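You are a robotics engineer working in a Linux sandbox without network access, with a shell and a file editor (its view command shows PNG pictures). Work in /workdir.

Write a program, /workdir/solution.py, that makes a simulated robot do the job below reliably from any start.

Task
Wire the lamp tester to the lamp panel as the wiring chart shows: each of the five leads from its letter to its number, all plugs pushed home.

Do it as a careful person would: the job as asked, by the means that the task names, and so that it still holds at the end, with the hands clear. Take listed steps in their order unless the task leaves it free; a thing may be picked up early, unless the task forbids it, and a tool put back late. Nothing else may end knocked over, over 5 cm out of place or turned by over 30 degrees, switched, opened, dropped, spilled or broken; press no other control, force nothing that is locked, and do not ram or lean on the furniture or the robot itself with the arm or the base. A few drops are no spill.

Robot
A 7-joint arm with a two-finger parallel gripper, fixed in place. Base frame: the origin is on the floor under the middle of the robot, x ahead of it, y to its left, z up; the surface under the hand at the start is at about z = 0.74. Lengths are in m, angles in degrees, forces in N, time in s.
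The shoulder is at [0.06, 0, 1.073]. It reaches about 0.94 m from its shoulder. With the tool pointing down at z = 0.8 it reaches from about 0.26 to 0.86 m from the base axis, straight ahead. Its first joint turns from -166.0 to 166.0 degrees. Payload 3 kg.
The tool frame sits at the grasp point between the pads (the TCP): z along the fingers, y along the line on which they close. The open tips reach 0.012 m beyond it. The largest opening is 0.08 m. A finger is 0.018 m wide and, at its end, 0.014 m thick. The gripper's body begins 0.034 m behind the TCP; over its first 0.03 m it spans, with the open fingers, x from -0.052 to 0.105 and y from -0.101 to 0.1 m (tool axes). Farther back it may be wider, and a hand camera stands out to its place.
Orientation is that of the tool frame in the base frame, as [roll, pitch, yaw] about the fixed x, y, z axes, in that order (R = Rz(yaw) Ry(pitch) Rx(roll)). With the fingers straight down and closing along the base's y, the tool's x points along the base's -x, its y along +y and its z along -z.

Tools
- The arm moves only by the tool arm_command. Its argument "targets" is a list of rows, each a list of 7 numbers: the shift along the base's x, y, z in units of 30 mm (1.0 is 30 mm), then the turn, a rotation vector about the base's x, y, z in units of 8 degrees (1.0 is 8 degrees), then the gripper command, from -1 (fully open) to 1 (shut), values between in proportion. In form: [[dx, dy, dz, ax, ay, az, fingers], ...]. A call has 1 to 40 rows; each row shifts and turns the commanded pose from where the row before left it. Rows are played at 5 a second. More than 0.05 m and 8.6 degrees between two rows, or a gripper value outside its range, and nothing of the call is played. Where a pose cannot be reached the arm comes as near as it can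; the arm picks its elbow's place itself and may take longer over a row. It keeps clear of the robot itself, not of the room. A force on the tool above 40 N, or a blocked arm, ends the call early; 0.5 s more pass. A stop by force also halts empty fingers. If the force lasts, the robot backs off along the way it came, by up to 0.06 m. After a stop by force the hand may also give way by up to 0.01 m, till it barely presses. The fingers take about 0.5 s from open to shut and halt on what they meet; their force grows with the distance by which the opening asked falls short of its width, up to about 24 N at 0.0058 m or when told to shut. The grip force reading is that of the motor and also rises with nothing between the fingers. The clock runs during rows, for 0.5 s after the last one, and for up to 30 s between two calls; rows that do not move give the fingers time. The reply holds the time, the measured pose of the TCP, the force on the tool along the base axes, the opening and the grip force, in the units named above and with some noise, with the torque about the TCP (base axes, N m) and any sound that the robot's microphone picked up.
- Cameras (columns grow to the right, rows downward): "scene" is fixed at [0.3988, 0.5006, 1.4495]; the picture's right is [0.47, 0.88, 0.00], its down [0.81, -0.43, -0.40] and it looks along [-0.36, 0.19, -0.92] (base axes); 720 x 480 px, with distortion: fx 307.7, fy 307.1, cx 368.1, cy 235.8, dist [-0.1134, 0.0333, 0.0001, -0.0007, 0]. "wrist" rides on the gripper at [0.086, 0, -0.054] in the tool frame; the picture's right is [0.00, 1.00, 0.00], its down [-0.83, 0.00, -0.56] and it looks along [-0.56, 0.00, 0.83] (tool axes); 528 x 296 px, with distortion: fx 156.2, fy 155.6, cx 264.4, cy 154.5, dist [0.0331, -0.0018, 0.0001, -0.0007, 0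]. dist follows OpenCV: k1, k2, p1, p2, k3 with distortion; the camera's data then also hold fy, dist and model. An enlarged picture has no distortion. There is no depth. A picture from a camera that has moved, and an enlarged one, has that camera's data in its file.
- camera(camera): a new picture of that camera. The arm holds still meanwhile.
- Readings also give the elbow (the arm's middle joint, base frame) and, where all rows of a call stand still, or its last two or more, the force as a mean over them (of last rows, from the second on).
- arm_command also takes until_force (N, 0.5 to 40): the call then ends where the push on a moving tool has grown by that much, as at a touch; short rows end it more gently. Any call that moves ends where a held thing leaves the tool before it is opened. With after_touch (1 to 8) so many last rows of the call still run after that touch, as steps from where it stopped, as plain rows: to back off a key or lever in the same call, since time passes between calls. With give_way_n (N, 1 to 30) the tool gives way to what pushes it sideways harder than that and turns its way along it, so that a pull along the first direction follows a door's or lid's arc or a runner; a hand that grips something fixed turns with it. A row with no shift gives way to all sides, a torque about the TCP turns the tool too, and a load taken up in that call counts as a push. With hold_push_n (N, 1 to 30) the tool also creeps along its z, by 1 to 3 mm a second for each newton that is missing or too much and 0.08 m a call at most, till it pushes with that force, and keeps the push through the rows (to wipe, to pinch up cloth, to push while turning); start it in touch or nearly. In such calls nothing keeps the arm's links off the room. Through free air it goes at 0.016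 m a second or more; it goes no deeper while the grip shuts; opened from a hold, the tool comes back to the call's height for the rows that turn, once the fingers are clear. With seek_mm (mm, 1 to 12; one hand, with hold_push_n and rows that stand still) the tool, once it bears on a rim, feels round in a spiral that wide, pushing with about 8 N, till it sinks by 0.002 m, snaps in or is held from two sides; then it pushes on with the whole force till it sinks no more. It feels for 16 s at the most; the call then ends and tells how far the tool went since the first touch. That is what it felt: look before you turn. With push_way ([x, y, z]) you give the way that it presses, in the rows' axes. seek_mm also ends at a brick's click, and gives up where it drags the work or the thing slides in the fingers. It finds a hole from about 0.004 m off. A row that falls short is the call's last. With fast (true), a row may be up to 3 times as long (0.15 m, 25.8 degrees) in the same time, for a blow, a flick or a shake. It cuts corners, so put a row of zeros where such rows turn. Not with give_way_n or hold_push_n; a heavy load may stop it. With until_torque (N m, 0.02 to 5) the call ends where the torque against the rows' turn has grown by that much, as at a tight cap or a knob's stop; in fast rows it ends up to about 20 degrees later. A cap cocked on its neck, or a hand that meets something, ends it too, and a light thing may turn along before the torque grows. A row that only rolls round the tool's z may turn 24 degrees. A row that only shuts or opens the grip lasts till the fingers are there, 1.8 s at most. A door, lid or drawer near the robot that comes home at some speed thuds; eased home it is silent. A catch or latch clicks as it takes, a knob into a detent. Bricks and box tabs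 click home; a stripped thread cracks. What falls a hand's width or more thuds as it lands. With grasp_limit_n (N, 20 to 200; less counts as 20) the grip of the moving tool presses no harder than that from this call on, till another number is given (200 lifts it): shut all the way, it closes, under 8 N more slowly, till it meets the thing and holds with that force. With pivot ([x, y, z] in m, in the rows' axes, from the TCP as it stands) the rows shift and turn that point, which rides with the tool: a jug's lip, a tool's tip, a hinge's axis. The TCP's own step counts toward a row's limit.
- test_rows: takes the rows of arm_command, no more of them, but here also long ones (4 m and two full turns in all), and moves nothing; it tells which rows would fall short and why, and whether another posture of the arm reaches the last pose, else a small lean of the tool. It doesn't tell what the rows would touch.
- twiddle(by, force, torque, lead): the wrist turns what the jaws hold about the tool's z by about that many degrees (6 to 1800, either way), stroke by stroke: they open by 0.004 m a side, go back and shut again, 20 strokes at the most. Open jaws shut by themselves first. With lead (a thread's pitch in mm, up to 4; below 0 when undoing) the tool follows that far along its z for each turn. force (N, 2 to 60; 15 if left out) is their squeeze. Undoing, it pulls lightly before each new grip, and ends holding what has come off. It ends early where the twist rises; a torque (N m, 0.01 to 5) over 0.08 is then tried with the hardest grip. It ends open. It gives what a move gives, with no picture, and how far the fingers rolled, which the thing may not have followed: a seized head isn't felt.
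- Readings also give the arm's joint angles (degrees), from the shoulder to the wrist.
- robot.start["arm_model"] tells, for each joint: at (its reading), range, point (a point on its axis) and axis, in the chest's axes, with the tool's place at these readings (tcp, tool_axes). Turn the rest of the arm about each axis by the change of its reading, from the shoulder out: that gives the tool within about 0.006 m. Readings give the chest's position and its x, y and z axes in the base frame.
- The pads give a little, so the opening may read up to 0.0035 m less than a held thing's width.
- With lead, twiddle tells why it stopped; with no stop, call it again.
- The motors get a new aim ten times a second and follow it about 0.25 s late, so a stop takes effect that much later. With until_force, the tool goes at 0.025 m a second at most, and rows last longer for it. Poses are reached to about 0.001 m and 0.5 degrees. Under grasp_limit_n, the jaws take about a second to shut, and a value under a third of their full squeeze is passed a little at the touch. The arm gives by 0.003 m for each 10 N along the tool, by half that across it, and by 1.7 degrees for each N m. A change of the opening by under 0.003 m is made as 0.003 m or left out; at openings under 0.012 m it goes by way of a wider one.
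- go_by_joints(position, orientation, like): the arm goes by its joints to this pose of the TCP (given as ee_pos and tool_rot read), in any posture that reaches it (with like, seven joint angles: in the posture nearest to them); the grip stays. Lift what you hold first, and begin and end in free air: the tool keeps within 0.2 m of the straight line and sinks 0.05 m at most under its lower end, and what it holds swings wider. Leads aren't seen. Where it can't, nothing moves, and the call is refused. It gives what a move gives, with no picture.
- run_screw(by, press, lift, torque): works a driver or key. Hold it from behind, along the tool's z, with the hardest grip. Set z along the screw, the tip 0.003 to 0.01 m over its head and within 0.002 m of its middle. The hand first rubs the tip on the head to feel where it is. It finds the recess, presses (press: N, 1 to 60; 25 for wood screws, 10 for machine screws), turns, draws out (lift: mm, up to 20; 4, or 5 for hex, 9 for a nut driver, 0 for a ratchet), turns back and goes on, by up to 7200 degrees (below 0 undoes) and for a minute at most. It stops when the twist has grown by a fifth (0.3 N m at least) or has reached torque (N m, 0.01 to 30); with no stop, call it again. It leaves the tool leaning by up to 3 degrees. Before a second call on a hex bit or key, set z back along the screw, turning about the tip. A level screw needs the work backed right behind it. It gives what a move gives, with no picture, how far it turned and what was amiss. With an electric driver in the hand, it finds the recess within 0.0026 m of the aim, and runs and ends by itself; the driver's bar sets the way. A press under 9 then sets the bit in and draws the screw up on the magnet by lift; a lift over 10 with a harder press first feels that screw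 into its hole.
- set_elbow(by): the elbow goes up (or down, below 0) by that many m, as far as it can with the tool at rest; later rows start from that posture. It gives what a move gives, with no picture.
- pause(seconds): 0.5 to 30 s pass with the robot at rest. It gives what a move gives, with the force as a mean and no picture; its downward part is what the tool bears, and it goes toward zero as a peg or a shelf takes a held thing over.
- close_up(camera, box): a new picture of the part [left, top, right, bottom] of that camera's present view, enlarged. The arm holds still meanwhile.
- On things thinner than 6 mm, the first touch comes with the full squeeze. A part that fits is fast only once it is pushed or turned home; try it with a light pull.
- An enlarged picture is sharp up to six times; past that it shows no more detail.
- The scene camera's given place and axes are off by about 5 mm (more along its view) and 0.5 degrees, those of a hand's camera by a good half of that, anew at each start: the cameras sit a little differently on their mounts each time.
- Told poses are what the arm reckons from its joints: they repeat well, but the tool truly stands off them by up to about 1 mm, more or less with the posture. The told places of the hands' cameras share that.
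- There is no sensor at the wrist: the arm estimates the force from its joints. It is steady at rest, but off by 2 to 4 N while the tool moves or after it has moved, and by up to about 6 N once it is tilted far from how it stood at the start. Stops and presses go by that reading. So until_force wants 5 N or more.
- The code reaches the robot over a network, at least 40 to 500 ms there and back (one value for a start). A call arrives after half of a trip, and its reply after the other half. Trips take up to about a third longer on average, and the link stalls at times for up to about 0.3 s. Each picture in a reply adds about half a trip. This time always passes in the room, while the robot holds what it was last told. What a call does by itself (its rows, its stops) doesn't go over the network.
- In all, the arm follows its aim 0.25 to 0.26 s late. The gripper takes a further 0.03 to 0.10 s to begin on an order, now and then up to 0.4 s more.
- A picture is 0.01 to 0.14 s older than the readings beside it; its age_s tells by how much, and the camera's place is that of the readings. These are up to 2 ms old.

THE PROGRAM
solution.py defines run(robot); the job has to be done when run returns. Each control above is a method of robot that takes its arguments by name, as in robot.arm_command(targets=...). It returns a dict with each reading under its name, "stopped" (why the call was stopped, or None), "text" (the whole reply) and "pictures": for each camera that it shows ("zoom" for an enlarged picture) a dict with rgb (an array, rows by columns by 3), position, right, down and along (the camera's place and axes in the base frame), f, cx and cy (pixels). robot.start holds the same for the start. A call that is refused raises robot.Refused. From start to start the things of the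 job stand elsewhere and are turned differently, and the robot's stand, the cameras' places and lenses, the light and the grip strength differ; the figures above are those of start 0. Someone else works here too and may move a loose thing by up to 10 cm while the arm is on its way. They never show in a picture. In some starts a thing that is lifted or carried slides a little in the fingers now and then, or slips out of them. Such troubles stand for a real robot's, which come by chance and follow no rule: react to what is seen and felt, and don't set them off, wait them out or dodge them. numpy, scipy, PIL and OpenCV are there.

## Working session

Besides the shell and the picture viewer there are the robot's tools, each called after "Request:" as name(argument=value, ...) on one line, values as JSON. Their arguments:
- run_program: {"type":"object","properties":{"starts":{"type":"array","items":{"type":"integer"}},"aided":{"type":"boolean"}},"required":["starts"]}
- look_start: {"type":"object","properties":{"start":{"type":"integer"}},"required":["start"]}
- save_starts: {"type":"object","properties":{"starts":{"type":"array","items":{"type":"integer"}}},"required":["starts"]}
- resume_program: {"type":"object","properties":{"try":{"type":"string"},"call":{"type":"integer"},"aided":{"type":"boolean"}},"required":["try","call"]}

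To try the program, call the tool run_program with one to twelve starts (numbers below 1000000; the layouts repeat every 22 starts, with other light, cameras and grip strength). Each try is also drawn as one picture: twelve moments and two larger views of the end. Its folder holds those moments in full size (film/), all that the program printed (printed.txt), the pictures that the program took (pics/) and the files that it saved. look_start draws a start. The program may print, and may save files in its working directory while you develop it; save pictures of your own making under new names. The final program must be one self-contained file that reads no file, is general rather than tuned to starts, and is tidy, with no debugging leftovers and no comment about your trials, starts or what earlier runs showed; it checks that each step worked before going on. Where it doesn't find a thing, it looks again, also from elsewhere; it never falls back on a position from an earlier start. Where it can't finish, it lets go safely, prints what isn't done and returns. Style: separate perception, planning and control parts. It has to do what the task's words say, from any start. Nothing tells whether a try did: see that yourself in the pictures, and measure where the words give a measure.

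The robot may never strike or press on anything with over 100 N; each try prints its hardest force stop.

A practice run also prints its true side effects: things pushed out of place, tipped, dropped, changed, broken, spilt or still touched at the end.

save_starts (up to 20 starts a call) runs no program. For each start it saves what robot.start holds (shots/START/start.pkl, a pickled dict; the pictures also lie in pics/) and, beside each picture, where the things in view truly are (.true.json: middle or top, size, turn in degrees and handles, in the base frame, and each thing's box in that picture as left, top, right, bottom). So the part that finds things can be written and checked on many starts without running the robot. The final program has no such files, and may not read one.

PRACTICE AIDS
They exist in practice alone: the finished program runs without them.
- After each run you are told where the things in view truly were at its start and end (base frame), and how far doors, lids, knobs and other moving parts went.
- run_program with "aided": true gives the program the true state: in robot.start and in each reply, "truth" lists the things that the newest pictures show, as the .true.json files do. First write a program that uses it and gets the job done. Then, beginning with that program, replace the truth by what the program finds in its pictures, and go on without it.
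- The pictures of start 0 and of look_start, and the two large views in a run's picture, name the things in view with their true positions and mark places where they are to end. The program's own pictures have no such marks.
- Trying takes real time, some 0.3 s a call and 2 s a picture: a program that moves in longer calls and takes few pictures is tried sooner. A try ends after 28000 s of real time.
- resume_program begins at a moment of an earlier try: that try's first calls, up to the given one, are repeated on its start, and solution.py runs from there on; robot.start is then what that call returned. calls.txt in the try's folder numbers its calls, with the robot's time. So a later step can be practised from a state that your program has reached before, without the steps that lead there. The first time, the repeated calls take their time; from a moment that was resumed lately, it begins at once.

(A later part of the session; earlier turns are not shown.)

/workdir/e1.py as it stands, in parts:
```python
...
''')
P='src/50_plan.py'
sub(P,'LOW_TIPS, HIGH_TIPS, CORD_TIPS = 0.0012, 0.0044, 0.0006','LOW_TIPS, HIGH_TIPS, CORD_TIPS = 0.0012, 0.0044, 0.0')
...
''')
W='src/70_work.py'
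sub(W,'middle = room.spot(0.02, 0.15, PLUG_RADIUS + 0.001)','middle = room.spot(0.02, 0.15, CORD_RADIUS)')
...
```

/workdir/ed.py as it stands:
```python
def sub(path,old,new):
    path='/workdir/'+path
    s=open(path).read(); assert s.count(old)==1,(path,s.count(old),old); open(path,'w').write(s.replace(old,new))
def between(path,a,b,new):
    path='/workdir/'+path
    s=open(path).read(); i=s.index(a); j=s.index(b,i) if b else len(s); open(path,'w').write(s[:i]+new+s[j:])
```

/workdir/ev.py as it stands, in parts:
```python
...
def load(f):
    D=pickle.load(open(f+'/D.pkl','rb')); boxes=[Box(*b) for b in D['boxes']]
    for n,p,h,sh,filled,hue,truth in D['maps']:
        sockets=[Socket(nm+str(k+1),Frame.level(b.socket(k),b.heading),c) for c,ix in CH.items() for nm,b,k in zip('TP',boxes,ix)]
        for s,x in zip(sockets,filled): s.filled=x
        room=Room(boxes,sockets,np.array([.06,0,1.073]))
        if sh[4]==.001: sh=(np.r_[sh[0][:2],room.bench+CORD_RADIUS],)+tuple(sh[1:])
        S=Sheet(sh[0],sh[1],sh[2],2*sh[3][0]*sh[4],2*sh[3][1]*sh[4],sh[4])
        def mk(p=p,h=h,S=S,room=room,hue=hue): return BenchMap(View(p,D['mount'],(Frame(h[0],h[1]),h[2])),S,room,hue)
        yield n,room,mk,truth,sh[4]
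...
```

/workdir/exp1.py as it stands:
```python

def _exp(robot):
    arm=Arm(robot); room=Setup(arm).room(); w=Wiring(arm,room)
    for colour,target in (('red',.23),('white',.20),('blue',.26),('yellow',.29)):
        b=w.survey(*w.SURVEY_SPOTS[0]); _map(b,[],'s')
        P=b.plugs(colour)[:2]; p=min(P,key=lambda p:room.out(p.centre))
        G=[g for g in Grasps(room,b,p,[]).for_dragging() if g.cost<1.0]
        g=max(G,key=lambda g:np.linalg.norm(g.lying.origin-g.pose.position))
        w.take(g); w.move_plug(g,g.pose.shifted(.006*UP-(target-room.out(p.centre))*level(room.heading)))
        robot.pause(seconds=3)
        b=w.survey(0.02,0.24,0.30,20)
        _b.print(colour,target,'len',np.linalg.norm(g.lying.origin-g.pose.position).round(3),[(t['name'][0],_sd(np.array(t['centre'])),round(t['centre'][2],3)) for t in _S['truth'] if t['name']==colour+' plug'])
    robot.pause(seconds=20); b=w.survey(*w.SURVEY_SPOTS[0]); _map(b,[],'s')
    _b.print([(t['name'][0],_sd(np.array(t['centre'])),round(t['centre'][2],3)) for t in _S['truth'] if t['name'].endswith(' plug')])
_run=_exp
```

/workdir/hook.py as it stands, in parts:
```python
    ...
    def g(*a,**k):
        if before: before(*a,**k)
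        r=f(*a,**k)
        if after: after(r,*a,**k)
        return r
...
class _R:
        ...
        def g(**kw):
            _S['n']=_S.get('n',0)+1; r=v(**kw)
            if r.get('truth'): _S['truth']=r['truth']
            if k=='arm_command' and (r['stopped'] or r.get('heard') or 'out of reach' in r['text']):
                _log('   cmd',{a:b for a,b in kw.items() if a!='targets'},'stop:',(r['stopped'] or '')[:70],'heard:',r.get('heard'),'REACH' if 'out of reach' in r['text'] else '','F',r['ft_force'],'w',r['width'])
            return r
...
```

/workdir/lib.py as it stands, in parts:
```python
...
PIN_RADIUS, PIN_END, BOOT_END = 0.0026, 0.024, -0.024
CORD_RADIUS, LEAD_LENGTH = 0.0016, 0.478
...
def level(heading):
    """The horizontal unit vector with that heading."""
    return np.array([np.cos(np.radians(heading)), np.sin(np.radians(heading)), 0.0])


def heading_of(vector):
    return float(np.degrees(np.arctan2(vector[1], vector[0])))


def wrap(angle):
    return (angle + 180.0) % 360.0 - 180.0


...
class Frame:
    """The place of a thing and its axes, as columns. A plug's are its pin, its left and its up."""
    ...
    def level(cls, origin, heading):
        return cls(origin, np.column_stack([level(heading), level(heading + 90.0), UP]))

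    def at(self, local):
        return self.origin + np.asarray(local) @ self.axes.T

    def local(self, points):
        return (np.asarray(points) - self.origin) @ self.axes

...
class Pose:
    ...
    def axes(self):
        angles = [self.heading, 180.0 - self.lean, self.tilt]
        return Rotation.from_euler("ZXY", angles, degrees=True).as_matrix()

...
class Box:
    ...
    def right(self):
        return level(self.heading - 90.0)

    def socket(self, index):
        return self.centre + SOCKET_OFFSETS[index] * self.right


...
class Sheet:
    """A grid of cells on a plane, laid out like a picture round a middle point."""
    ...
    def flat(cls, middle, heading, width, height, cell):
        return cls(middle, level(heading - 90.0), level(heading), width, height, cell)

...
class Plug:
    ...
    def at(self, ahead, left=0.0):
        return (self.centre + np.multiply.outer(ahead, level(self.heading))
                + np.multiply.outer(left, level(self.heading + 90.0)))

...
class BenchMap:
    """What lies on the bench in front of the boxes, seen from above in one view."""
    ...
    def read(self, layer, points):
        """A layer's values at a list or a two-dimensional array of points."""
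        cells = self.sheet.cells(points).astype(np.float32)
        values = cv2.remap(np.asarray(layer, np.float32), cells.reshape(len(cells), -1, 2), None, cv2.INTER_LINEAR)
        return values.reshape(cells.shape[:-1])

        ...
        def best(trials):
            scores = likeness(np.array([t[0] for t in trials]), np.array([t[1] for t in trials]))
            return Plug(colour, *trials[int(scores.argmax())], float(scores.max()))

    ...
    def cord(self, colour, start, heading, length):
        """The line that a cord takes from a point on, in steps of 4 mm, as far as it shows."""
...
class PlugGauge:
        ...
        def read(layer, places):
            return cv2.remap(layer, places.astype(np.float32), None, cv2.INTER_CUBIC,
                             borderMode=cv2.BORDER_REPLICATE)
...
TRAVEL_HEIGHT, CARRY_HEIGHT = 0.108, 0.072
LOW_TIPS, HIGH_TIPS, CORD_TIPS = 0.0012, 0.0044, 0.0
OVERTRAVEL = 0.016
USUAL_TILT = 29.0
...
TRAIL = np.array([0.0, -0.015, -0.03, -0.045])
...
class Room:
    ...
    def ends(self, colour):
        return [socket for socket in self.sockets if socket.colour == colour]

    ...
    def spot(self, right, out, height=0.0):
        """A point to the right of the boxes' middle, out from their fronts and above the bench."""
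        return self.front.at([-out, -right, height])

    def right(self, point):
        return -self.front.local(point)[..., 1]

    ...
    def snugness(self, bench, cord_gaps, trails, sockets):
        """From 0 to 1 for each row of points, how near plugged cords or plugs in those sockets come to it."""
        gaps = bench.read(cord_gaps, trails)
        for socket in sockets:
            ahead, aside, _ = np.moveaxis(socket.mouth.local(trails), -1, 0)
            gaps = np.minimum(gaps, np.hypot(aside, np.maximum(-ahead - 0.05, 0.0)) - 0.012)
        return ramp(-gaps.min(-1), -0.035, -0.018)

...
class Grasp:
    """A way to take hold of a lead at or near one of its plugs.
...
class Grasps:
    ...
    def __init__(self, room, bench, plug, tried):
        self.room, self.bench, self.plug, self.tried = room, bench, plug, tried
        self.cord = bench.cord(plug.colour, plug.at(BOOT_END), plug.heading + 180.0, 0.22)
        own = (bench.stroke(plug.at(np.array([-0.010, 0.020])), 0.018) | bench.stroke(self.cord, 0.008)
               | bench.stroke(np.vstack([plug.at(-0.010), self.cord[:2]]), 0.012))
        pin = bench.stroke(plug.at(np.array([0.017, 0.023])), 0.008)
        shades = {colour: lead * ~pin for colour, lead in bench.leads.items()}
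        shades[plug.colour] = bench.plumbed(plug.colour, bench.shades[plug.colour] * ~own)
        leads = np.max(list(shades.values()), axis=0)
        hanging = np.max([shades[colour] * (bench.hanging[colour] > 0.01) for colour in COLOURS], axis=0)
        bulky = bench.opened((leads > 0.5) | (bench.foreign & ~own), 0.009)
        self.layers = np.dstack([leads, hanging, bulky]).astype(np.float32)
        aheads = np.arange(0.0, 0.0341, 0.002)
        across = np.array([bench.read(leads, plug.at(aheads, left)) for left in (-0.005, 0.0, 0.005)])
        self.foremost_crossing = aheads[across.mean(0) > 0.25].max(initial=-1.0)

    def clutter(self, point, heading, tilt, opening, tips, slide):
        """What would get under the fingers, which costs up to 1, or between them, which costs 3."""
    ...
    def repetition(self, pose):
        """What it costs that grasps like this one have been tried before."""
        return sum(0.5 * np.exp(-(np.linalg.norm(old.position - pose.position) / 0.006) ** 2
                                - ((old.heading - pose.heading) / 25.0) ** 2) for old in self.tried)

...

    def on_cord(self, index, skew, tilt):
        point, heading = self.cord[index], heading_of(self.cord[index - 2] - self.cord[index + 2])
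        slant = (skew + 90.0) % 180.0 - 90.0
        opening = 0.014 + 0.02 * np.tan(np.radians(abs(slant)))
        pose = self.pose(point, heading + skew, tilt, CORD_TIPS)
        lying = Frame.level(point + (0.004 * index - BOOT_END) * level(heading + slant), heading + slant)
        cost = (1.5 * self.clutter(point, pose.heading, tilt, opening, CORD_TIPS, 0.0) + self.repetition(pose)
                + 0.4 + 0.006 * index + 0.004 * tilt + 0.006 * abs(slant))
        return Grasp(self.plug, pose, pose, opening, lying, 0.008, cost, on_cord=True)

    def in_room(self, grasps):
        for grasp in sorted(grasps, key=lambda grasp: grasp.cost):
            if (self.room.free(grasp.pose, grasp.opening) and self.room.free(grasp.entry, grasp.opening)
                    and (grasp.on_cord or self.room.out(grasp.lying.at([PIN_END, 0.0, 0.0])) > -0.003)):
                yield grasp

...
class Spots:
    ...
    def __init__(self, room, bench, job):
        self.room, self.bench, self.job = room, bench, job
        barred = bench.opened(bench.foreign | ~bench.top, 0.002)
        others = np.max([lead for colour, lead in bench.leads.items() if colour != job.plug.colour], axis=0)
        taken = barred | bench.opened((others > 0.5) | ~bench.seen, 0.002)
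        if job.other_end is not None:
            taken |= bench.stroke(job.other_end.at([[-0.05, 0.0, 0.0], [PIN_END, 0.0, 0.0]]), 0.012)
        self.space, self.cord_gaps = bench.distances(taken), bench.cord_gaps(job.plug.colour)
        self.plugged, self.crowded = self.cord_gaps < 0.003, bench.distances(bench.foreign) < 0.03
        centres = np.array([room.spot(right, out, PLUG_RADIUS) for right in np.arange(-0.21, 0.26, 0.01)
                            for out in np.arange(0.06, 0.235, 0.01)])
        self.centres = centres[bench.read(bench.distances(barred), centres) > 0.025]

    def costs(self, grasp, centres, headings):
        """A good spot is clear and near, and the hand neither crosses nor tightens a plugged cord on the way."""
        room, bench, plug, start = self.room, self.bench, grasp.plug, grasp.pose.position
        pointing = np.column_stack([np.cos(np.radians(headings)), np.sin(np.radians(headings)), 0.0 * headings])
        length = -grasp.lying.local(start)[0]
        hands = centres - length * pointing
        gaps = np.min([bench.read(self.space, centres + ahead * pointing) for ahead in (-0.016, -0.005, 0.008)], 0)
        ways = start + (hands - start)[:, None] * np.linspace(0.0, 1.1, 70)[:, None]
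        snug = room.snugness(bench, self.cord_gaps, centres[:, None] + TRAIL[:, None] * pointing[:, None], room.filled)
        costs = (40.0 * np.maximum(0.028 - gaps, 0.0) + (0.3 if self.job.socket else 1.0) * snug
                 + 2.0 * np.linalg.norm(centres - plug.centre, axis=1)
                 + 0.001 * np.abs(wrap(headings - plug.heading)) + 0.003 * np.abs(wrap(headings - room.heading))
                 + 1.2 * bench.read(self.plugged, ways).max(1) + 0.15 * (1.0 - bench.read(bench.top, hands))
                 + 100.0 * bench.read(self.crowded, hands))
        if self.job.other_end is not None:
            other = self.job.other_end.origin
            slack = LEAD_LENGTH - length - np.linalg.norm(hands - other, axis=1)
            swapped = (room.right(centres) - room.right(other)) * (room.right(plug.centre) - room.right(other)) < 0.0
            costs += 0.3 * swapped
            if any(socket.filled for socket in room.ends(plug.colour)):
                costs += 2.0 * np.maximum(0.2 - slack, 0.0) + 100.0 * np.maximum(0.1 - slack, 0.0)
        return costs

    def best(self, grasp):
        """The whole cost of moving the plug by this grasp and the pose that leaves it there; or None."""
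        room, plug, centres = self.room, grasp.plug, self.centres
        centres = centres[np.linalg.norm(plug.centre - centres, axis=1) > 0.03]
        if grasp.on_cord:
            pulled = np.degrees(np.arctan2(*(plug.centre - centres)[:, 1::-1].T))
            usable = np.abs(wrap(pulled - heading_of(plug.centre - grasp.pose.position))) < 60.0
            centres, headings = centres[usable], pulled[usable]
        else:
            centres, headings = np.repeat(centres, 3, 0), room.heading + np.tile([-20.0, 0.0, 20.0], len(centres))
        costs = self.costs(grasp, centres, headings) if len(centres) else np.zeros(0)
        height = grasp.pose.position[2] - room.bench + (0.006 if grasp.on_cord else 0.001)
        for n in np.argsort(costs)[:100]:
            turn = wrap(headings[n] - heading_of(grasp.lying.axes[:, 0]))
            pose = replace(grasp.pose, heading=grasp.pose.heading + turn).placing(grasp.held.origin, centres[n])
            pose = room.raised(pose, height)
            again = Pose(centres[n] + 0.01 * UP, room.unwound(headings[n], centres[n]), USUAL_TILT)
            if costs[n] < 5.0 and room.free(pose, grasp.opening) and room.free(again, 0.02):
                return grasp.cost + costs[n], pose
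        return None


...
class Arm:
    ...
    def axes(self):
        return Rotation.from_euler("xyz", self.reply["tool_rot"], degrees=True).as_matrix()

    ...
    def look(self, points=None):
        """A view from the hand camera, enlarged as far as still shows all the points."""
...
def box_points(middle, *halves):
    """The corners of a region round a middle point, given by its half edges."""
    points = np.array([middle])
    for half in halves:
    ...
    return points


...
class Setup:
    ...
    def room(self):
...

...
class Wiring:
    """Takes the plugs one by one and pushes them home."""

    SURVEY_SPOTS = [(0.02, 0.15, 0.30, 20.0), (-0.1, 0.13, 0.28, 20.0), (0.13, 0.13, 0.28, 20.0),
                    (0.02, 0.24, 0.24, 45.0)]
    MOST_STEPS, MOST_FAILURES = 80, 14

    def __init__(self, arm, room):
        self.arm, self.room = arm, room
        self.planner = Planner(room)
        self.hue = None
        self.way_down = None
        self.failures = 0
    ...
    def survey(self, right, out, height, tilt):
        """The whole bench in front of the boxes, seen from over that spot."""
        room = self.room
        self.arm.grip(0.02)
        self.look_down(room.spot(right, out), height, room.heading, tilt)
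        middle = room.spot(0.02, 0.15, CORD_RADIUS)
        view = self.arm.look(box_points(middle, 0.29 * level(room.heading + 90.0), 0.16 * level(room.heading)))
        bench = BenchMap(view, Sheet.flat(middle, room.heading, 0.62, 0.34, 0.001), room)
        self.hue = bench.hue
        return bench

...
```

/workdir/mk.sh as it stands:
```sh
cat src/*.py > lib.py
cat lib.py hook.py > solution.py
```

View /workdir/v/a.png

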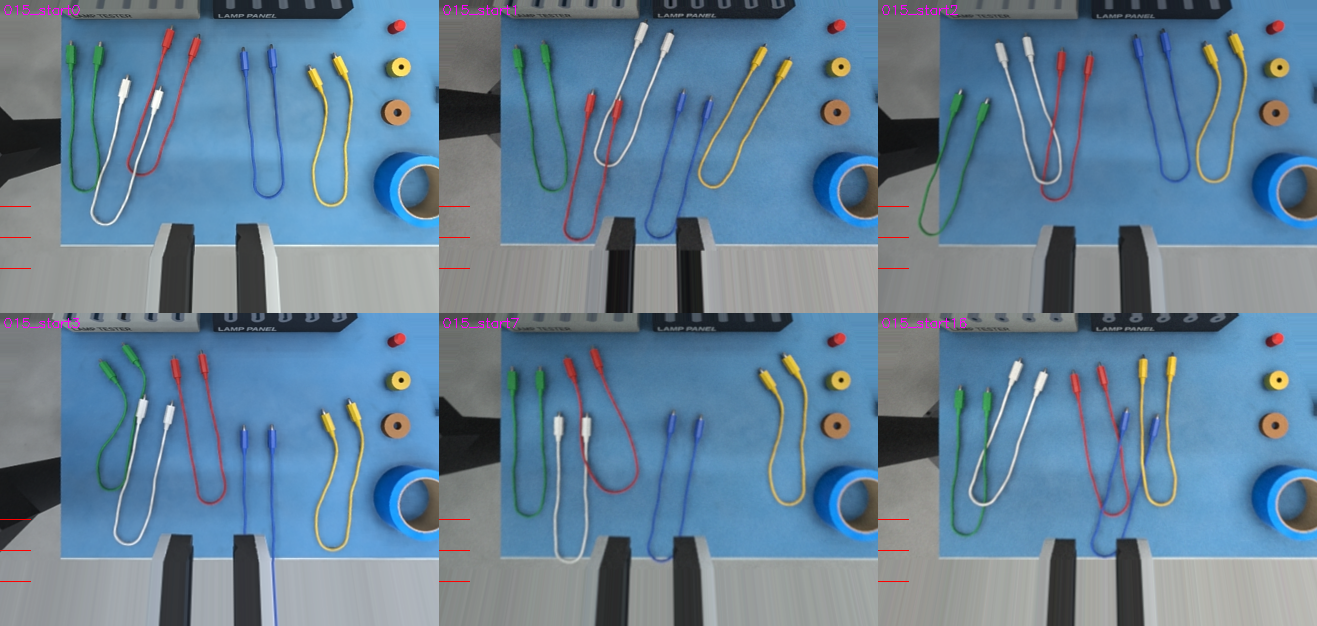

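```bash
cd /workdir && cat > e2.py <<'E'
from ed import *
P='src/50_plan.py'
sub(P,'0.0012, 0.0044, 0.0\n','0.0012, 0.0044, 0.0004\n')
between(P,'''    def on_cord(self''','''    def in_room''','''    def on_cord(self, index, skew, tilt):
        """The fingers open just wide enough for the piece of cord that passes between them."""
        plug, piece = self.plug, self.cord[max(index - 3, 0):index + 4]
        across = Frame.level(self.cord[index], heading_of(piece[0] - piece[-1]) + skew)
        aside = across.local(piece)[:, 1]
        point, opening = across.at([0.0, (aside.min() + aside.max()) / 2, 0.0]), np.ptp(aside) + 0.013
        pose = self.pose(point, heading_of(across.axes[:, 0]), tilt, CORD_TIPS)
        heading = heading_of(plug.centre - point)
        length = (np.linalg.norm(plug.centre - point) + 0.004 * index - BOOT_END) / 2
        cost = (1.5 * self.clutter(point, pose.heading, tilt, opening, CORD_TIPS, 0.0) + self.repetition(pose)
                + 0.3 + 0.002 * index + 0.004 * tilt + 10.0 * opening)
        return Grasp(plug, pose, pose, opening, Frame.level(point + length * level(heading), heading), 0.008, cost, True)

''')
sub(P,"plug.heading + 180.0, 0.22)","plug.heading + 180.0, 0.24)")
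between(P,'''        snug = room.snugness(bench, self.cord_gaps, centres''','''    def best(self''','''        snug = room.snugness(bench, self.cord_gaps, centres[:, None] + TRAIL[:, None] * pointing[:, None], room.filled)
        distances = np.linalg.norm(centres - plug.centre, axis=1)
        costs = (40.0 * np.maximum(0.028 - gaps, 0.0) + (0.3 if self.job.socket else 1.0) * snug + 1.5 * distances
                 + 0.001 * np.abs(wrap(headings - plug.heading)) + 0.003 * np.abs(wrap(headings - room.heading))
                 + 1.2 * bench.read(self.plugged, ways).max(1) + 100.0 * bench.read(self.crowded, hands))
        other = self.job.other_end
        if other is None:
            return costs
        costs += 0.3 * ((room.right(centres) - room.right(other.origin)) * room.right_of(plug.centre, other.origin) < 0.0)
        if any(socket.filled for socket in room.ends(plug.colour)):
            slack = LEAD_LENGTH - length - np.linalg.norm(hands - other.origin, axis=1)
            return costs + 2.0 * np.maximum(0.2 - slack, 0.0) + 100.0 * np.maximum(0.1 - slack, 0.0)
        beyond = max(LEAD_LENGTH / 2 - 0.01 - length, 0.0)
        trails = TRAIL - np.maximum(distances - 2 * beyond, 0.0)[:, None]
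        twin_snug = room.snugness(bench, self.cord_gaps, other.origin + trails[..., None] * other.axes[:, 0], room.filled)
        return costs + 25.0 * distances * beyond + 0.3 * twin_snug

''')
sub(P,"room.right_of(plug.centre, other.origin) < 0.0)","(room.right(plug.centre) - room.right(other.origin)) < 0.0)")
sub(P,"np.arange(0.06, 0.235, 0.01)","np.arange(0.06, 0.225, 0.01)")
sub(P,'''        """A good spot is clear and near, and the hand neither crosses nor tightens a plugged cord on the way."""''','''        """A good spot is clear and near, and the hand neither crosses nor tightens a plugged cord on the way.

        A loose lead is best pulled by its bend: cord beyond the fingers would buckle.
        """''')
W='src/70_work.py'
sub(W,'''        middle = room.spot(0.02, 0.15, CORD_RADIUS)
        view = self.arm.look(box_points(middle, 0.29 * level(room.heading + 90.0), 0.16 * level(room.heading)))
        bench = BenchMap(view, Sheet.flat(middle, room.heading, 0.62, 0.34, 0.001), room)''','''        middle = room.spot(0.02, 0.175, CORD_RADIUS)
        view = self.arm.look(box_points(middle, 0.29 * level(room.heading + 90.0), 0.185 * level(room.heading)))
        bench = BenchMap(view, Sheet.flat(middle, room.heading, 0.62, 0.39, 0.001), room)''')
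sub(W,'''SURVEY_SPOTS = [(0.02, 0.15, 0.30, 20.0), (-0.1, 0.13, 0.28, 20.0), (0.13, 0.13, 0.28, 20.0),
                    (0.02, 0.24, 0.24, 45.0)]''','''SURVEY_SPOTS = [(0.02, 0.18, 0.30, 20.0), (-0.1, 0.16, 0.28, 20.0), (0.13, 0.16, 0.28, 20.0),
                    (0.02, 0.26, 0.24, 45.0)]''')
sub('ev.py',"        if sh[4]==.001: sh=(np.r_[sh[0][:2],room.bench+CORD_RADIUS],)+tuple(sh[1:])\n","        if sh[4]==.001: sh=(room.spot(.02,.175,CORD_RADIUS),sh[1],sh[2],(310,195),.001)\n")
sub('exp1.py',"(('red',.23),('white',.20),('blue',.26),('yellow',.29))","(('blue',.26),('yellow',.29),('red',.23),('white',.32))")
sub('exp1.py',"g=max(G,key=lambda g:np.linalg.norm(g.lying.origin-g.pose.position))","g=min(G,key=lambda g:g.cost+10*abs(.225-np.linalg.norm(g.lying.origin-g.pose.position)))")
E
python e2.py && sh mk.sh && (python t15.py 015_start16 133 189 217 262 > v/o1.txt & python t15.py 015_start3 183 255 492 > v/o2.txt; python t15.py 015_start1 156 200 230 572 589 >> v/o2.txt; wait; cat v/o1.txt v/o2.txt); cat lib.py hook.py exp1.py > solution.py
```

```text
133 red(141,70)h16s0.75 CLEAR (wide) CORD cost 0.87 skew -15 tilt 0 off -212.4 tips 0.4 slide 0 draw 8 (143,220) hand (146,435) 3.1+1.8s
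189 red(140,69)h15s0.74 CLEAR  CORD cost 0.97 skew -127 tilt 0 off -219.6 tips 0.4 slide 0 draw 8 (143,220) hand (146,451) 2.7+1.3s
217 red(142,68)h27s0.76 P2  CORD cost 0.49 skew 173 tilt 0 off -47.9 tips 0.4 slide 0 draw 8 (143,200) hand (143,248) 2.2+5.6s
262 white(18,55)h17s0.92 CLEAR  CORD cost 0.56 skew 120 tilt 0 off -220.1 tips 0.4 slide 0 draw 8 (13,160) hand (-2,386) 1.3+1.7s
183 white(53,132)h-13s0.86 P3  CORD cost 0.56 skew 107 tilt 0 off -215.0 tips 0.4 slide 0 draw 8 (53,180) hand (55,400) 4.0+1.2s
255 green(-47,60)h37s0.73 CLEAR  CORD cost 0.56 skew 76 tilt 0 off -158.0 tips 0.4 slide 0 draw 8 (-47,110) hand (-58,320) 4.0+1.4s
492 yellow(348,127)h21s0.89 CLEAR  CORD cost 0.55 skew 148 tilt 0 off -178.7 tips 0.4 slide 0 draw 8 (343,220) hand (331,417) 1.4+0.7s
156 red(102,133)h-20s0.86 P2  CORD cost 0.49 skew -19 tilt 0 off -55.1 tips 0.4 slide 0 draw 8 (63,180) hand (27,223) 2.7+1.5s
200 green(-91,63)h8s0.59 CLEAR  CORD cost 0.57 skew 110 tilt 0 off -215.2 tips 0.4 slide 0 draw 8 (-87,180) hand (-77,409) 2.1+1.2s
230 yellow(295,59)h-29s0.92 T2  CORD cost 0.57 skew 107 tilt 0 off -217.5 tips 0.4 slide 0 draw 8 (263,160) hand (195,379) 1.3+1.5s
572 yellow(295,59)h-30s0.93 T2  CORD cost 0.56 skew 67 tilt 0 off -216.0 tips 0.4 slide 0 draw 8 (263,170) hand (203,382) 1.4+1.6s
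589 yellow(270,117)h-17s0.77 T2  CORD cost 0.53 skew 49 tilt 0 off -178.6 tips 0.4 slide 0 draw 8 (253,170) hand (197,343) 1.4+1.8s
```

Request:
run_program(starts=[2], aided=true)

```text
start 2: the program ran to its end; ended at 210 s after 108 calls; force stops 0; side effects: none; picture: runs/017_start2/film.png
truly, at the start (base frame, m): green lead middle [0.267, 0.261, 0.742]; green plug middle [0.193, 0.363, 0.746], turned -154.0 degrees; green plug middle [0.232, 0.383, 0.746], turned -154.0 degrees; white lead middle [0.307, 0.425, 0.743]; white plug middle [0.188, 0.469, 0.746], turned -119.0 degrees; white plug middle [0.211, 0.505, 0.746], turned -123.0 degrees; red lead middle [0.356, 0.438, 0.743]; red plug middle [0.263, 0.526, 0.746], turned -140.0 degrees; red plug middle [0.299, 0.552, 0.746], turned -144.0 degrees; blue lead middle [0.451, 0.576, 0.743]; blue plug middle [0.335, 0.626, 0.746], turned -123.0 degrees; blue plug middle [0.359, 0.663, 0.746], turned -123.0 degrees; yellow lead middle [0.515, 0.637, 0.743]; yellow plug middle [0.422, 0.7, 0.746], turned -112.0 degrees; yellow plug middle [0.438, 0.741, 0.746], turned -112.0 degrees
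truly, at the end (base frame, m): green lead middle [0.267, 0.261, 0.742]; green plug middle [0.193, 0.363, 0.746], turned -154.0 degrees; green plug middle [0.232, 0.383, 0.746], turned -154.0 degrees; white lead middle [0.501, 0.239, 0.692]; white plug middle [0.401, 0.283, 0.749], turned -135.0 degrees; white plug middle [0.432, 0.329, 0.748], turned -130.0 degrees; red lead middle [0.478, 0.323, 0.732]; red plug middle [0.386, 0.402, 0.746], turned -141.0 degrees; red plug middle [0.409, 0.427, 0.746], turned -137.0 degrees; blue lead middle [0.619, 0.427, 0.729]; blue plug middle [0.508, 0.481, 0.746], turned -132.0 degrees; blue plug middle [0.543, 0.53, 0.746], turned -131.0 degrees; yellow lead middle [0.677, 0.473, 0.694]; yellow plug middle [0.595, 0.511, 0.747], turned -30.0 degrees; yellow plug middle [0.592, 0.538, 0.748], turned -38.0 degrees; guard film roll middle [0.654, 0.64, 0.755], turned 45.0 degrees
blue 0.26 len 0.228 [('b', '(216,276)', 0.746), ('b', '(275,266)', 0.746)]
yellow 0.29 len 0.214 [('y', '(298,316)', 0.747), ('y', '(315,295)', 0.748)]
red 0.23 len 0.231 [('r', '(74,237)', 0.747), ('r', '(109,242)', 0.746)]
white 0.32 len 0.235 [('w', '(-0,339)', 0.749), ('w', '(54,328)', 0.748)]
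[('g', '(-89,134)', 0.746), ('g', '(-48,148)', 0.746), ('w', '(-0,339)', 0.749), ('w', '(54,328)', 0.748), ('r', '(74,244)', 0.746), ('r', '(108,243)', 0.746), ('b', '(216,276)', 0.746), ('b', '(275,266)', 0.746), ('y', '(298,316)', 0.747), ('y', '(315,295)', 0.748)]
filled 0 calls 108 real 262
```

```bash
cd /workdir && python - <<'E'
from ed import *
sub('src/50_plan.py',"np.arange(0.06, 0.225, 0.01)","np.arange(0.06, 0.265, 0.01)")
E
sh mk.sh
```

```text
(no output)
```

Request:
run_program(starts=[1,3,16,7,4,5,6,8], aided=true)

```text
start 1: the program ran to its end; ended at 820 s after 451 calls; force stops 0; side effects: none; picture: runs/018_start1/film.png
truly, at the start (base frame, m): green lead middle [0.4, 0.357, 0.743]; green plug middle [0.286, 0.412, 0.746], turned -126.0 degrees; green plug middle [0.312, 0.447, 0.746], turned -126.0 degrees; white lead middle [0.464, 0.473, 0.743]; white plug middle [0.394, 0.578, 0.746], turned -157.0 degrees; white plug middle [0.435, 0.596, 0.746], turned -157.0 degrees; red lead middle [0.503, 0.35, 0.743]; red plug middle [0.416, 0.443, 0.746], turned -147.0 degrees; red plug middle [0.453, 0.467, 0.746], turned -147.0 degrees; blue lead middle [0.597, 0.447, 0.743]; blue plug middle [0.516, 0.544, 0.746], turned -150.0 degrees; blue plug middle [0.554, 0.566, 0.746], turned -150.0 degrees; yellow lead middle [0.61, 0.57, 0.743]; yellow plug middle [0.552, 0.683, 0.746], turned -163.0 degrees; yellow plug middle [0.594, 0.696, 0.746], turned -163.0 degrees
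truly, at the end (base frame, m): green lead middle [0.458, 0.531, 0.768]; green plug middle [0.312, 0.511, 0.78], turned -135.0 degrees; green plug middle [0.499, 0.697, 0.78], turned -136.0 degrees; white lead middle [0.495, 0.536, 0.758]; white plug middle [0.366, 0.565, 0.78], turned -135.0 degrees; white plug middle [0.472, 0.671, 0.78], turned -136.0 degrees; red lead middle [0.415, 0.475, 0.762]; red plug middle [0.258, 0.457, 0.78], turned -135.0 degrees; red plug middle [0.445, 0.643, 0.78], turned -138.0 degrees; blue lead middle [0.493, 0.553, 0.766]; blue plug middle [0.339, 0.538, 0.78], turned -135.0 degrees; blue plug middle [0.526, 0.725, 0.78], turned -134.0 degrees; yellow lead middle [0.443, 0.497, 0.76]; yellow plug middle [0.285, 0.484, 0.78], turned -134.0 degrees; yellow plug middle [0.418, 0.617, 0.78], turned -134.0 degrees; large thumb nut middle [0.651, 0.757, 0.747], turned -135.0 degrees
Trying again: the red lead is not held properly.
Trying again: the red lead is not held properly.
All five leads are plugged in as the chart shows.
filled 10 calls 451 real 1144

start 3: the program ran to its end; ended at 678 s after 424 calls; force stops 0; side effects: none; picture: runs/018_start3/film.png
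truly, at the start (base frame, m): green lead middle [0.191, 0.461, 0.742]; green plug middle [0.106, 0.517, 0.746], turned -99.0 degrees; green plug middle [0.112, 0.561, 0.746], turned -99.0 degrees; white lead middle [0.27, 0.419, 0.743]; white plug middle [0.185, 0.513, 0.746], turned -148.0 degrees; white plug middle [0.222, 0.537, 0.746], turned -148.0 degrees; red lead middle [0.294, 0.541, 0.743]; red plug middle [0.179, 0.595, 0.746], turned -125.0 degrees; red plug middle [0.204, 0.631, 0.746], turned -125.0 degrees; blue lead middle [0.438, 0.521, 0.743]; blue plug middle [0.333, 0.593, 0.746], turned -134.0 degrees; blue plug middle [0.364, 0.624, 0.746], turned -134.0 degrees; yellow lead middle [0.502, 0.641, 0.743]; yellow plug middle [0.408, 0.705, 0.746], turned -113.0 degrees; yellow plug middle [0.425, 0.745, 0.746], turned -113.0 degrees
truly, at the end (base frame, m): green lead middle [0.256, 0.598, 0.763]; green plug middle [0.1, 0.582, 0.78], turned -135.0 degrees; green plug middle [0.287, 0.768, 0.78], turned -135.0 degrees; white lead middle [0.293, 0.608, 0.758]; white plug middle [0.154, 0.636, 0.78], turned -135.0 degrees; white plug middle [0.26, 0.742, 0.78], turned -135.0 degrees; red lead middle [0.213, 0.55, 0.758]; red plug middle [0.046, 0.528, 0.78], turned -135.0 degrees; red plug middle [0.233, 0.715, 0.78], turned -135.0 degrees; blue lead middle [0.292, 0.63, 0.759]; blue plug middle [0.127, 0.609, 0.78], turned -135.0 degrees; blue plug middle [0.314, 0.795, 0.78], turned -134.0 degrees; yellow lead middle [0.21, 0.532, 0.76]; yellow plug middle [0.073, 0.555, 0.78], turned -134.0 degrees; yellow plug middle [0.206, 0.688, 0.78], turned -134.0 degrees; large thumb nut middle [0.438, 0.827, 0.747], turned -135.0 degrees
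All five leads are plugged in as the chart shows.
filled 10 calls 424 real 886

start 16: the program ran to its end; ended at 901 s after 547 calls; force stops 0; side effects: none; picture: runs/018_start16/film.png
truly, at the start (base frame, m): green lead middle [0.383, 0.34, 0.743]; green plug middle [0.284, 0.42, 0.746], turned -139.0 degrees; green plug middle [0.318, 0.449, 0.746], turned -138.0 degrees; white lead middle [0.386, 0.409, 0.743]; white plug middle [0.315, 0.514, 0.746], turned -156.0 degrees; white plug middle [0.355, 0.531, 0.746], turned -156.0 degrees; red lead middle [0.511, 0.518, 0.743]; red plug middle [0.396, 0.567, 0.746], turned -124.0 degrees; red plug middle [0.418, 0.606, 0.746], turned -121.0 degrees; blue lead middle [0.576, 0.485, 0.743]; blue plug middle [0.493, 0.58, 0.746], turned -146.0 degrees; blue plug middle [0.534, 0.606, 0.746], turned -148.0 degrees; yellow lead middle [0.558, 0.588, 0.744]; yellow plug middle [0.455, 0.659, 0.746], turned -137.0 degrees; yellow plug middle [0.484, 0.693, 0.746], turned -140.0 degrees
truly, at the end (base frame, m): green lead middle [0.31, 0.465, 0.765]; green plug middle [0.277, 0.547, 0.78], turned -134.0 degrees; green plug middle [0.277, 0.502, 0.78], turned 9.0 degrees; white lead middle [0.408, 0.553, 0.768]; white plug middle [0.33, 0.6, 0.78], turned -135.0 degrees; white plug middle [0.436, 0.706, 0.78], turned -135.0 degrees; red lead middle [0.383, 0.536, 0.762]; red plug middle [0.223, 0.493, 0.78], turned -135.0 degrees; red plug middle [0.41, 0.679, 0.78], turned -135.0 degrees; blue lead middle [0.462, 0.587, 0.758]; blue plug middle [0.304, 0.573, 0.779], turned -136.0 degrees; blue plug middle [0.49, 0.759, 0.78], turned -137.0 degrees; yellow lead middle [0.396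, 0.504, 0.758]; yellow plug middle [0.25, 0.519, 0.779], turned -136.0 degrees; yellow plug middle [0.383, 0.652, 0.78], turned -135.0 degrees
Trying again: what the fingers hold is not a white plug.
Trying again: the fingers met something above the white plug.
Trying again: the fingers met something above the green plug.
Trying again: the fingers met something above the green plug.
Trying again: the fingers met something beside the green plug.
Trying again: the fingers met something above the green plug.
Trying again: the green plug is not where it was seen.
Trying again: the green plug is not where it was seen.
Trying again: the green plug is not where it was seen.
Trying again: the green plug is not where it was seen.
Trying again: the green plug is not where it was seen.
Trying again: the green plug is not where it was seen.
Trying again: the green plug is not where it was seen.
Trying again: the green plug is not where it was seen.
Trying again: the green plug is not where it was seen.
Trying again: the green plug is not where it was seen.
Trying again: the green plug is not where it was seen.
Trying again: the green plug is not where it was seen.
Trying again: the green plug is not where it was seen.
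Trying again: the green plug is not where it was seen.
Not done: too many steps went wrong. Without a plug: socket 4 of the panel.
filled 9 calls 547 real 1496

start 7: the program ran to its end; ended at 809 s after 555 calls; force stops 0; side effects: none; picture: runs/018_start7/film.png
truly, at the start (base frame, m): green lead middle [0.288, 0.289, 0.743]; green plug middle [0.183, 0.36, 0.746], turned -134.0 degrees; green plug middle [0.214, 0.392, 0.746], turned -134.0 degrees; white lead middle [0.387, 0.286, 0.743]; white plug middle [0.286, 0.362, 0.746], turned -137.0 degrees; white plug middle [0.318, 0.392, 0.746], turned -137.0 degrees; red lead middle [0.352, 0.4, 0.744]; red plug middle [0.234, 0.439, 0.746], turned -116.0 degrees; red plug middle [0.253, 0.478, 0.746], turned -116.0 degrees; blue lead middle [0.498, 0.4, 0.743]; blue plug middle [0.409, 0.49, 0.746], turned -145.0 degrees; blue plug middle [0.445, 0.515, 0.746], turned -145.0 degrees; yellow lead middle [0.568, 0.599, 0.743]; yellow plug middle [0.467, 0.646, 0.746], turned -102.0 degrees; yellow plug middle [0.476, 0.689, 0.746], turned -102.0 degrees
truly, at the end (base frame, m): green lead middle [0.372, 0.497, 0.762]; green plug middle [0.206, 0.476, 0.78], turned -135.0 degrees; green plug middle [0.393, 0.662, 0.78], turned -135.0 degrees; white lead middle [0.383, 0.492, 0.758]; white plug middle [0.26, 0.529, 0.78], turned -135.0 degrees; white plug middle [0.366, 0.635, 0.78], turned -135.0 degrees; red lead middle [0.328, 0.456, 0.757]; red plug middle [0.152, 0.422, 0.78], turned -135.0 degrees; red plug middle [0.339, 0.608, 0.78], turned -137.0 degrees; blue lead middle [0.403, 0.538, 0.759]; blue plug middle [0.233, 0.503, 0.78], turned -135.0 degrees; blue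 plug middle [0.42, 0.689, 0.78], turned -135.0 degrees; yellow lead middle [0.316, 0.426, 0.761]; yellow plug middle [0.179, 0.449, 0.78], turned -135.0 degrees; yellow plug middle [0.312, 0.582, 0.78], turned -135.0 degrees; large thumb nut middle [0.544, 0.721, 0.747], turned -135.0 degrees
Trying again: the fingers met something beside the white plug.
Trying again: the fingers met something beside the white plug.
Trying again: there is no way to take the yellow plug.
Trying again: there is no way to take the yellow plug.
Trying again: there is no way to take the yellow plug.
All five leads are plugged in as the chart shows.
filled 10 calls 555 real 1125

start 4: the program ran to its end; ended at 780 s after 518 calls; force stops 0; side effects: none; picture: runs/018_start4/film.png
truly, at the start (base frame, m): green lead middle [0.284, 0.328, 0.742]; green plug middle [0.205, 0.427, 0.746], turned -151.0 degrees; green plug middle [0.243, 0.448, 0.746], turned -151.0 degrees; white lead middle [0.438, 0.376, 0.743]; white plug middle [0.327, 0.436, 0.746], turned -128.0 degrees; white plug middle [0.354, 0.471, 0.746], turned -128.0 degrees; red lead middle [0.414, 0.441, 0.743]; red plug middle [0.338, 0.543, 0.746], turned -153.0 degrees; red plug middle [0.378, 0.563, 0.746], turned -153.0 degrees; blue lead middle [0.521, 0.482, 0.743]; blue plug middle [0.427, 0.566, 0.746], turned -142.0 degrees; blue plug middle [0.461, 0.594, 0.746], turned -142.0 degrees; yellow lead middle [0.662, 0.538, 0.743]; yellow plug middle [0.54, 0.573, 0.746], turned -116.0 degrees; yellow plug middle [0.559, 0.612, 0.746], turned -116.0 degrees
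truly, at the end (base frame, m): green lead middle [0.407, 0.53, 0.762]; green plug middle [0.241, 0.511, 0.78], turned -134.0 degrees; green plug middle [0.428, 0.697, 0.78], turned -136.0 degrees; white lead middle [0.431, 0.534, 0.758]; white plug middle [0.295, 0.565, 0.78], turned -135.0 degrees; white plug middle [0.401, 0.671, 0.779], turned -136.0 degrees; red lead middle [0.355, 0.479, 0.764]; red plug middle [0.188, 0.457, 0.78], turned -135.0 degrees; red plug middle [0.374, 0.644, 0.78], turned -135.0 degrees; blue lead middle [0.435, 0.561, 0.759]; blue plug middle [0.268, 0.538, 0.78], turned -135.0 degrees; blue plug middle [0.455, 0.725, 0.78], turned -135.0 degrees; yellow lead middle [0.356, 0.469, 0.76]; yellow plug middle [0.214, 0.484, 0.78], turned -135.0 degrees; yellow plug middle [0.348, 0.617, 0.78], turned -134.0 degrees; large thumb nut middle [0.58, 0.757, 0.747], turned -135.0 degrees
Trying again: there is no way to take the yellow plug.
All five leads are plugged in as the chart shows.
filled 10 calls 518 real 1068

start 5: the program ran to its end; ended at 32 s after 30 calls; force stops 0; side effects: none; picture: runs/018_start5/film.png
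truly, at the start (base frame, m): green lead middle [0.309, 0.232, 0.743]; green plug middle [0.197, 0.291, 0.746], turned -128.0 degrees; green plug middle [0.224, 0.326, 0.746], turned -128.0 degrees; white lead middle [0.284, 0.33, 0.743]; white plug middle [0.165, 0.373, 0.746], turned -120.0 degrees; white plug middle [0.187, 0.411, 0.746], turned -120.0 degrees; red lead middle [0.375, 0.353, 0.743]; red plug middle [0.269, 0.423, 0.746], turned -133.0 degrees; red plug middle [0.299, 0.455, 0.746], turned -133.0 degrees; blue lead middle [0.404, 0.447, 0.743]; blue plug middle [0.295, 0.513, 0.746], turned -131.0 degrees; blue plug middle [0.324, 0.546, 0.746], turned -131.0 degrees; yellow lead middle [0.52, 0.537, 0.743]; yellow plug middle [0.42, 0.593, 0.746], turned -110.0 degrees; yellow plug middle [0.434, 0.634, 0.746], turned -110.0 degrees
truly, at the end (base frame, m): green lead middle [0.309, 0.232, 0.743]; green plug middle [0.197, 0.291, 0.746], turned -128.0 degrees; green plug middle [0.224, 0.326, 0.746], turned -128.0 degrees; white lead middle [0.284, 0.33, 0.743]; white plug middle [0.165, 0.373, 0.746], turned -120.0 degrees; white plug middle [0.187, 0.411, 0.746], turned -120.0 degrees; red lead middle [0.375, 0.353, 0.743]; red plug middle [0.269, 0.423, 0.746], turned -133.0 degrees; red plug middle [0.299, 0.455, 0.746], turned -133.0 degrees; blue lead middle [0.404, 0.447, 0.743]; blue plug middle [0.295, 0.513, 0.746], turned -131.0 degrees; blue plug middle [0.324, 0.546, 0.746], turned -131.0 degrees; yellow lead middle [0.52, 0.537, 0.743]; yellow plug middle [0.42, 0.593, 0.746], turned -110.0 degrees; yellow plug middle [0.434, 0.634, 0.746], turned -110.0 degrees; large thumb nut middle [0.509, 0.686, 0.747], turned -135.0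 degrees
Not done: the wiring chart could not be read. Without a plug: all sockets.

start 6: the program ran to its end; ended at 1291 s after 728 calls; force stops 0; side effects: none; picture: runs/018_start6/film.png
truly, at the start (base frame, m): green lead middle [0.216, 0.296, 0.743]; green plug middle [0.121, 0.379, 0.746], turned -141.0 degrees; green plug middle [0.155, 0.407, 0.746], turned -141.0 degrees; white lead middle [0.232, 0.405, 0.743]; white plug middle [0.138, 0.491, 0.746], turned -143.0 degrees; white plug middle [0.173, 0.518, 0.746], turned -143.0 degrees; red lead middle [0.267, 0.464, 0.744]; red plug middle [0.172, 0.54, 0.746], turned 51.0 degrees; red plug middle [0.203, 0.574, 0.746], turned 33.0 degrees; blue lead middle [0.32, 0.518, 0.743]; blue plug middle [0.249, 0.623, 0.746], turned -150.0 degrees; blue plug middle [0.289, 0.641, 0.746], turned -156.0 degrees; yellow lead middle [0.407, 0.575, 0.743]; yellow plug middle [0.331, 0.677, 0.746], turned -153.0 degrees; yellow plug middle [0.371, 0.696, 0.746], turned -153.0 degrees
truly, at the end (base frame, m): green lead middle [0.252, 0.553, 0.773]; green plug middle [0.101, 0.511, 0.78], turned -133.0 degrees; green plug middle [0.286, 0.698, 0.78], turned -135.0 degrees; white lead middle [0.28, 0.535, 0.768]; white plug middle [0.154, 0.565, 0.78], turned 48.0 degrees; white plug middle [0.259, 0.671, 0.78], turned 44.0 degrees; red lead middle [0.206, 0.516, 0.767]; red plug middle [0.046, 0.457, 0.78], turned 46.0 degrees; red plug middle [0.233, 0.644, 0.78], turned 47.0 degrees; blue lead middle [0.287, 0.556, 0.759]; blue plug middle [0.127, 0.538, 0.78], turned -135.0 degrees; blue plug middle [0.313, 0.725, 0.78], turned -135.0 degrees; yellow lead middle [0.231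, 0.486, 0.761]; yellow plug middle [0.073, 0.484, 0.78], turned -135.0 degrees; yellow plug middle [0.206, 0.617, 0.78], turned -135.0 degrees; large thumb nut middle [0.438, 0.757, 0.747], turned -135.0 degrees
Trying again: there is no way to take the white plug.
Trying again: there is no way to take the white plug.
Trying again: the yellow plug is not where it was seen.
Trying again: the fingers met something above the white plug.
Trying again: the fingers met something above the yellow plug.
Trying again: the fingers met something above the yellow plug.
Trying again: the fingers met something above the white plug.
Trying again: the fingers met something above the yellow plug.
Trying again: the fingers met something above the yellow plug.
Trying again: the fingers met something above the white plug.
Trying again: the yellow plug is not where it was seen.
Trying again: the yellow plug is not where it was seen.
Trying again: the fingers met something above the yellow plug.
Trying again: the fingers met something above the yellow plug.
Trying again: the fingers met something above the yellow plug.
Trying again: the fingers met something above the yellow plug.
Trying again: the fingers met something above the yellow plug.
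All five leads are plugged in as the chart shows.
filled 10 calls 728 real 1684

start 8: the program ran to its end; ended at 969 s after 478 calls; force stops 0; side effects: none; picture: runs/018_start8/film.png
truly, at the start (base frame, m): green lead middle [0.28, 0.397, 0.743]; green plug middle [0.155, 0.419, 0.746], turned -111.0 degrees; green plug middle [0.17, 0.46, 0.746], turned -108.0 degrees; white lead middle [0.301, 0.395, 0.745]; white plug middle [0.214, 0.485, 0.746], turned -142.0 degrees; white plug middle [0.249, 0.51, 0.746], turned -144.0 degrees; red lead middle [0.333, 0.334, 0.745]; red plug middle [0.238, 0.418, 0.746], turned -151.0 degrees; red plug middle [0.278, 0.448, 0.746], turned -139.0 degrees; blue lead middle [0.485, 0.537, 0.743]; blue plug middle [0.366, 0.58, 0.746], turned -119.0 degrees; blue plug middle [0.387, 0.618, 0.746], turned -119.0 degrees; yellow lead middle [0.499, 0.663, 0.742]; yellow plug middle [0.382, 0.691, 0.746], turned -115.0 degrees; yellow plug middle [0.4, 0.731, 0.746], turned -115.0 degrees
truly, at the end (base frame, m): green lead middle [0.289, 0.579, 0.764]; green plug middle [0.322, 0.733, 0.78], turned 45.0 degrees; white lead middle [0.32, 0.584, 0.758]; white plug middle [0.189, 0.6, 0.78], turned -135.0 degrees; white plug middle [0.295, 0.706, 0.78], turned -135.0 degrees; red lead middle [0.248, 0.514, 0.76]; red plug middle [0.268, 0.679, 0.78], turned -135.0 degrees; blue lead middle [0.328, 0.595, 0.758]; blue plug middle [0.162, 0.573, 0.78], turned -135.0 degrees; blue plug middle [0.349, 0.76, 0.78], turned -135.0 degrees; yellow lead middle [0.252, 0.502, 0.759]; yellow plug middle [0.241, 0.653, 0.78], turned -135.0 degrees; large thumb nut middle [0.474, 0.792, 0.747],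 turned -135.0 degrees; red end cap middle [0.428, 0.838, 0.747], turned -135.0 degrees; brake washer middle [0.523, 0.742, 0.744], turned 45.0 degrees; guard film roll middle [0.619, 0.675, 0.755], turned 45.0 degrees
Trying again: the red plug is not where it was seen.
Trying again: the red plug is not where it was seen.
Trying again: the red plug is not where it was seen.
Trying again: the red lead is not held properly.
All five leads are plugged in as the chart shows.
filled 10 calls 478 real 1142
```

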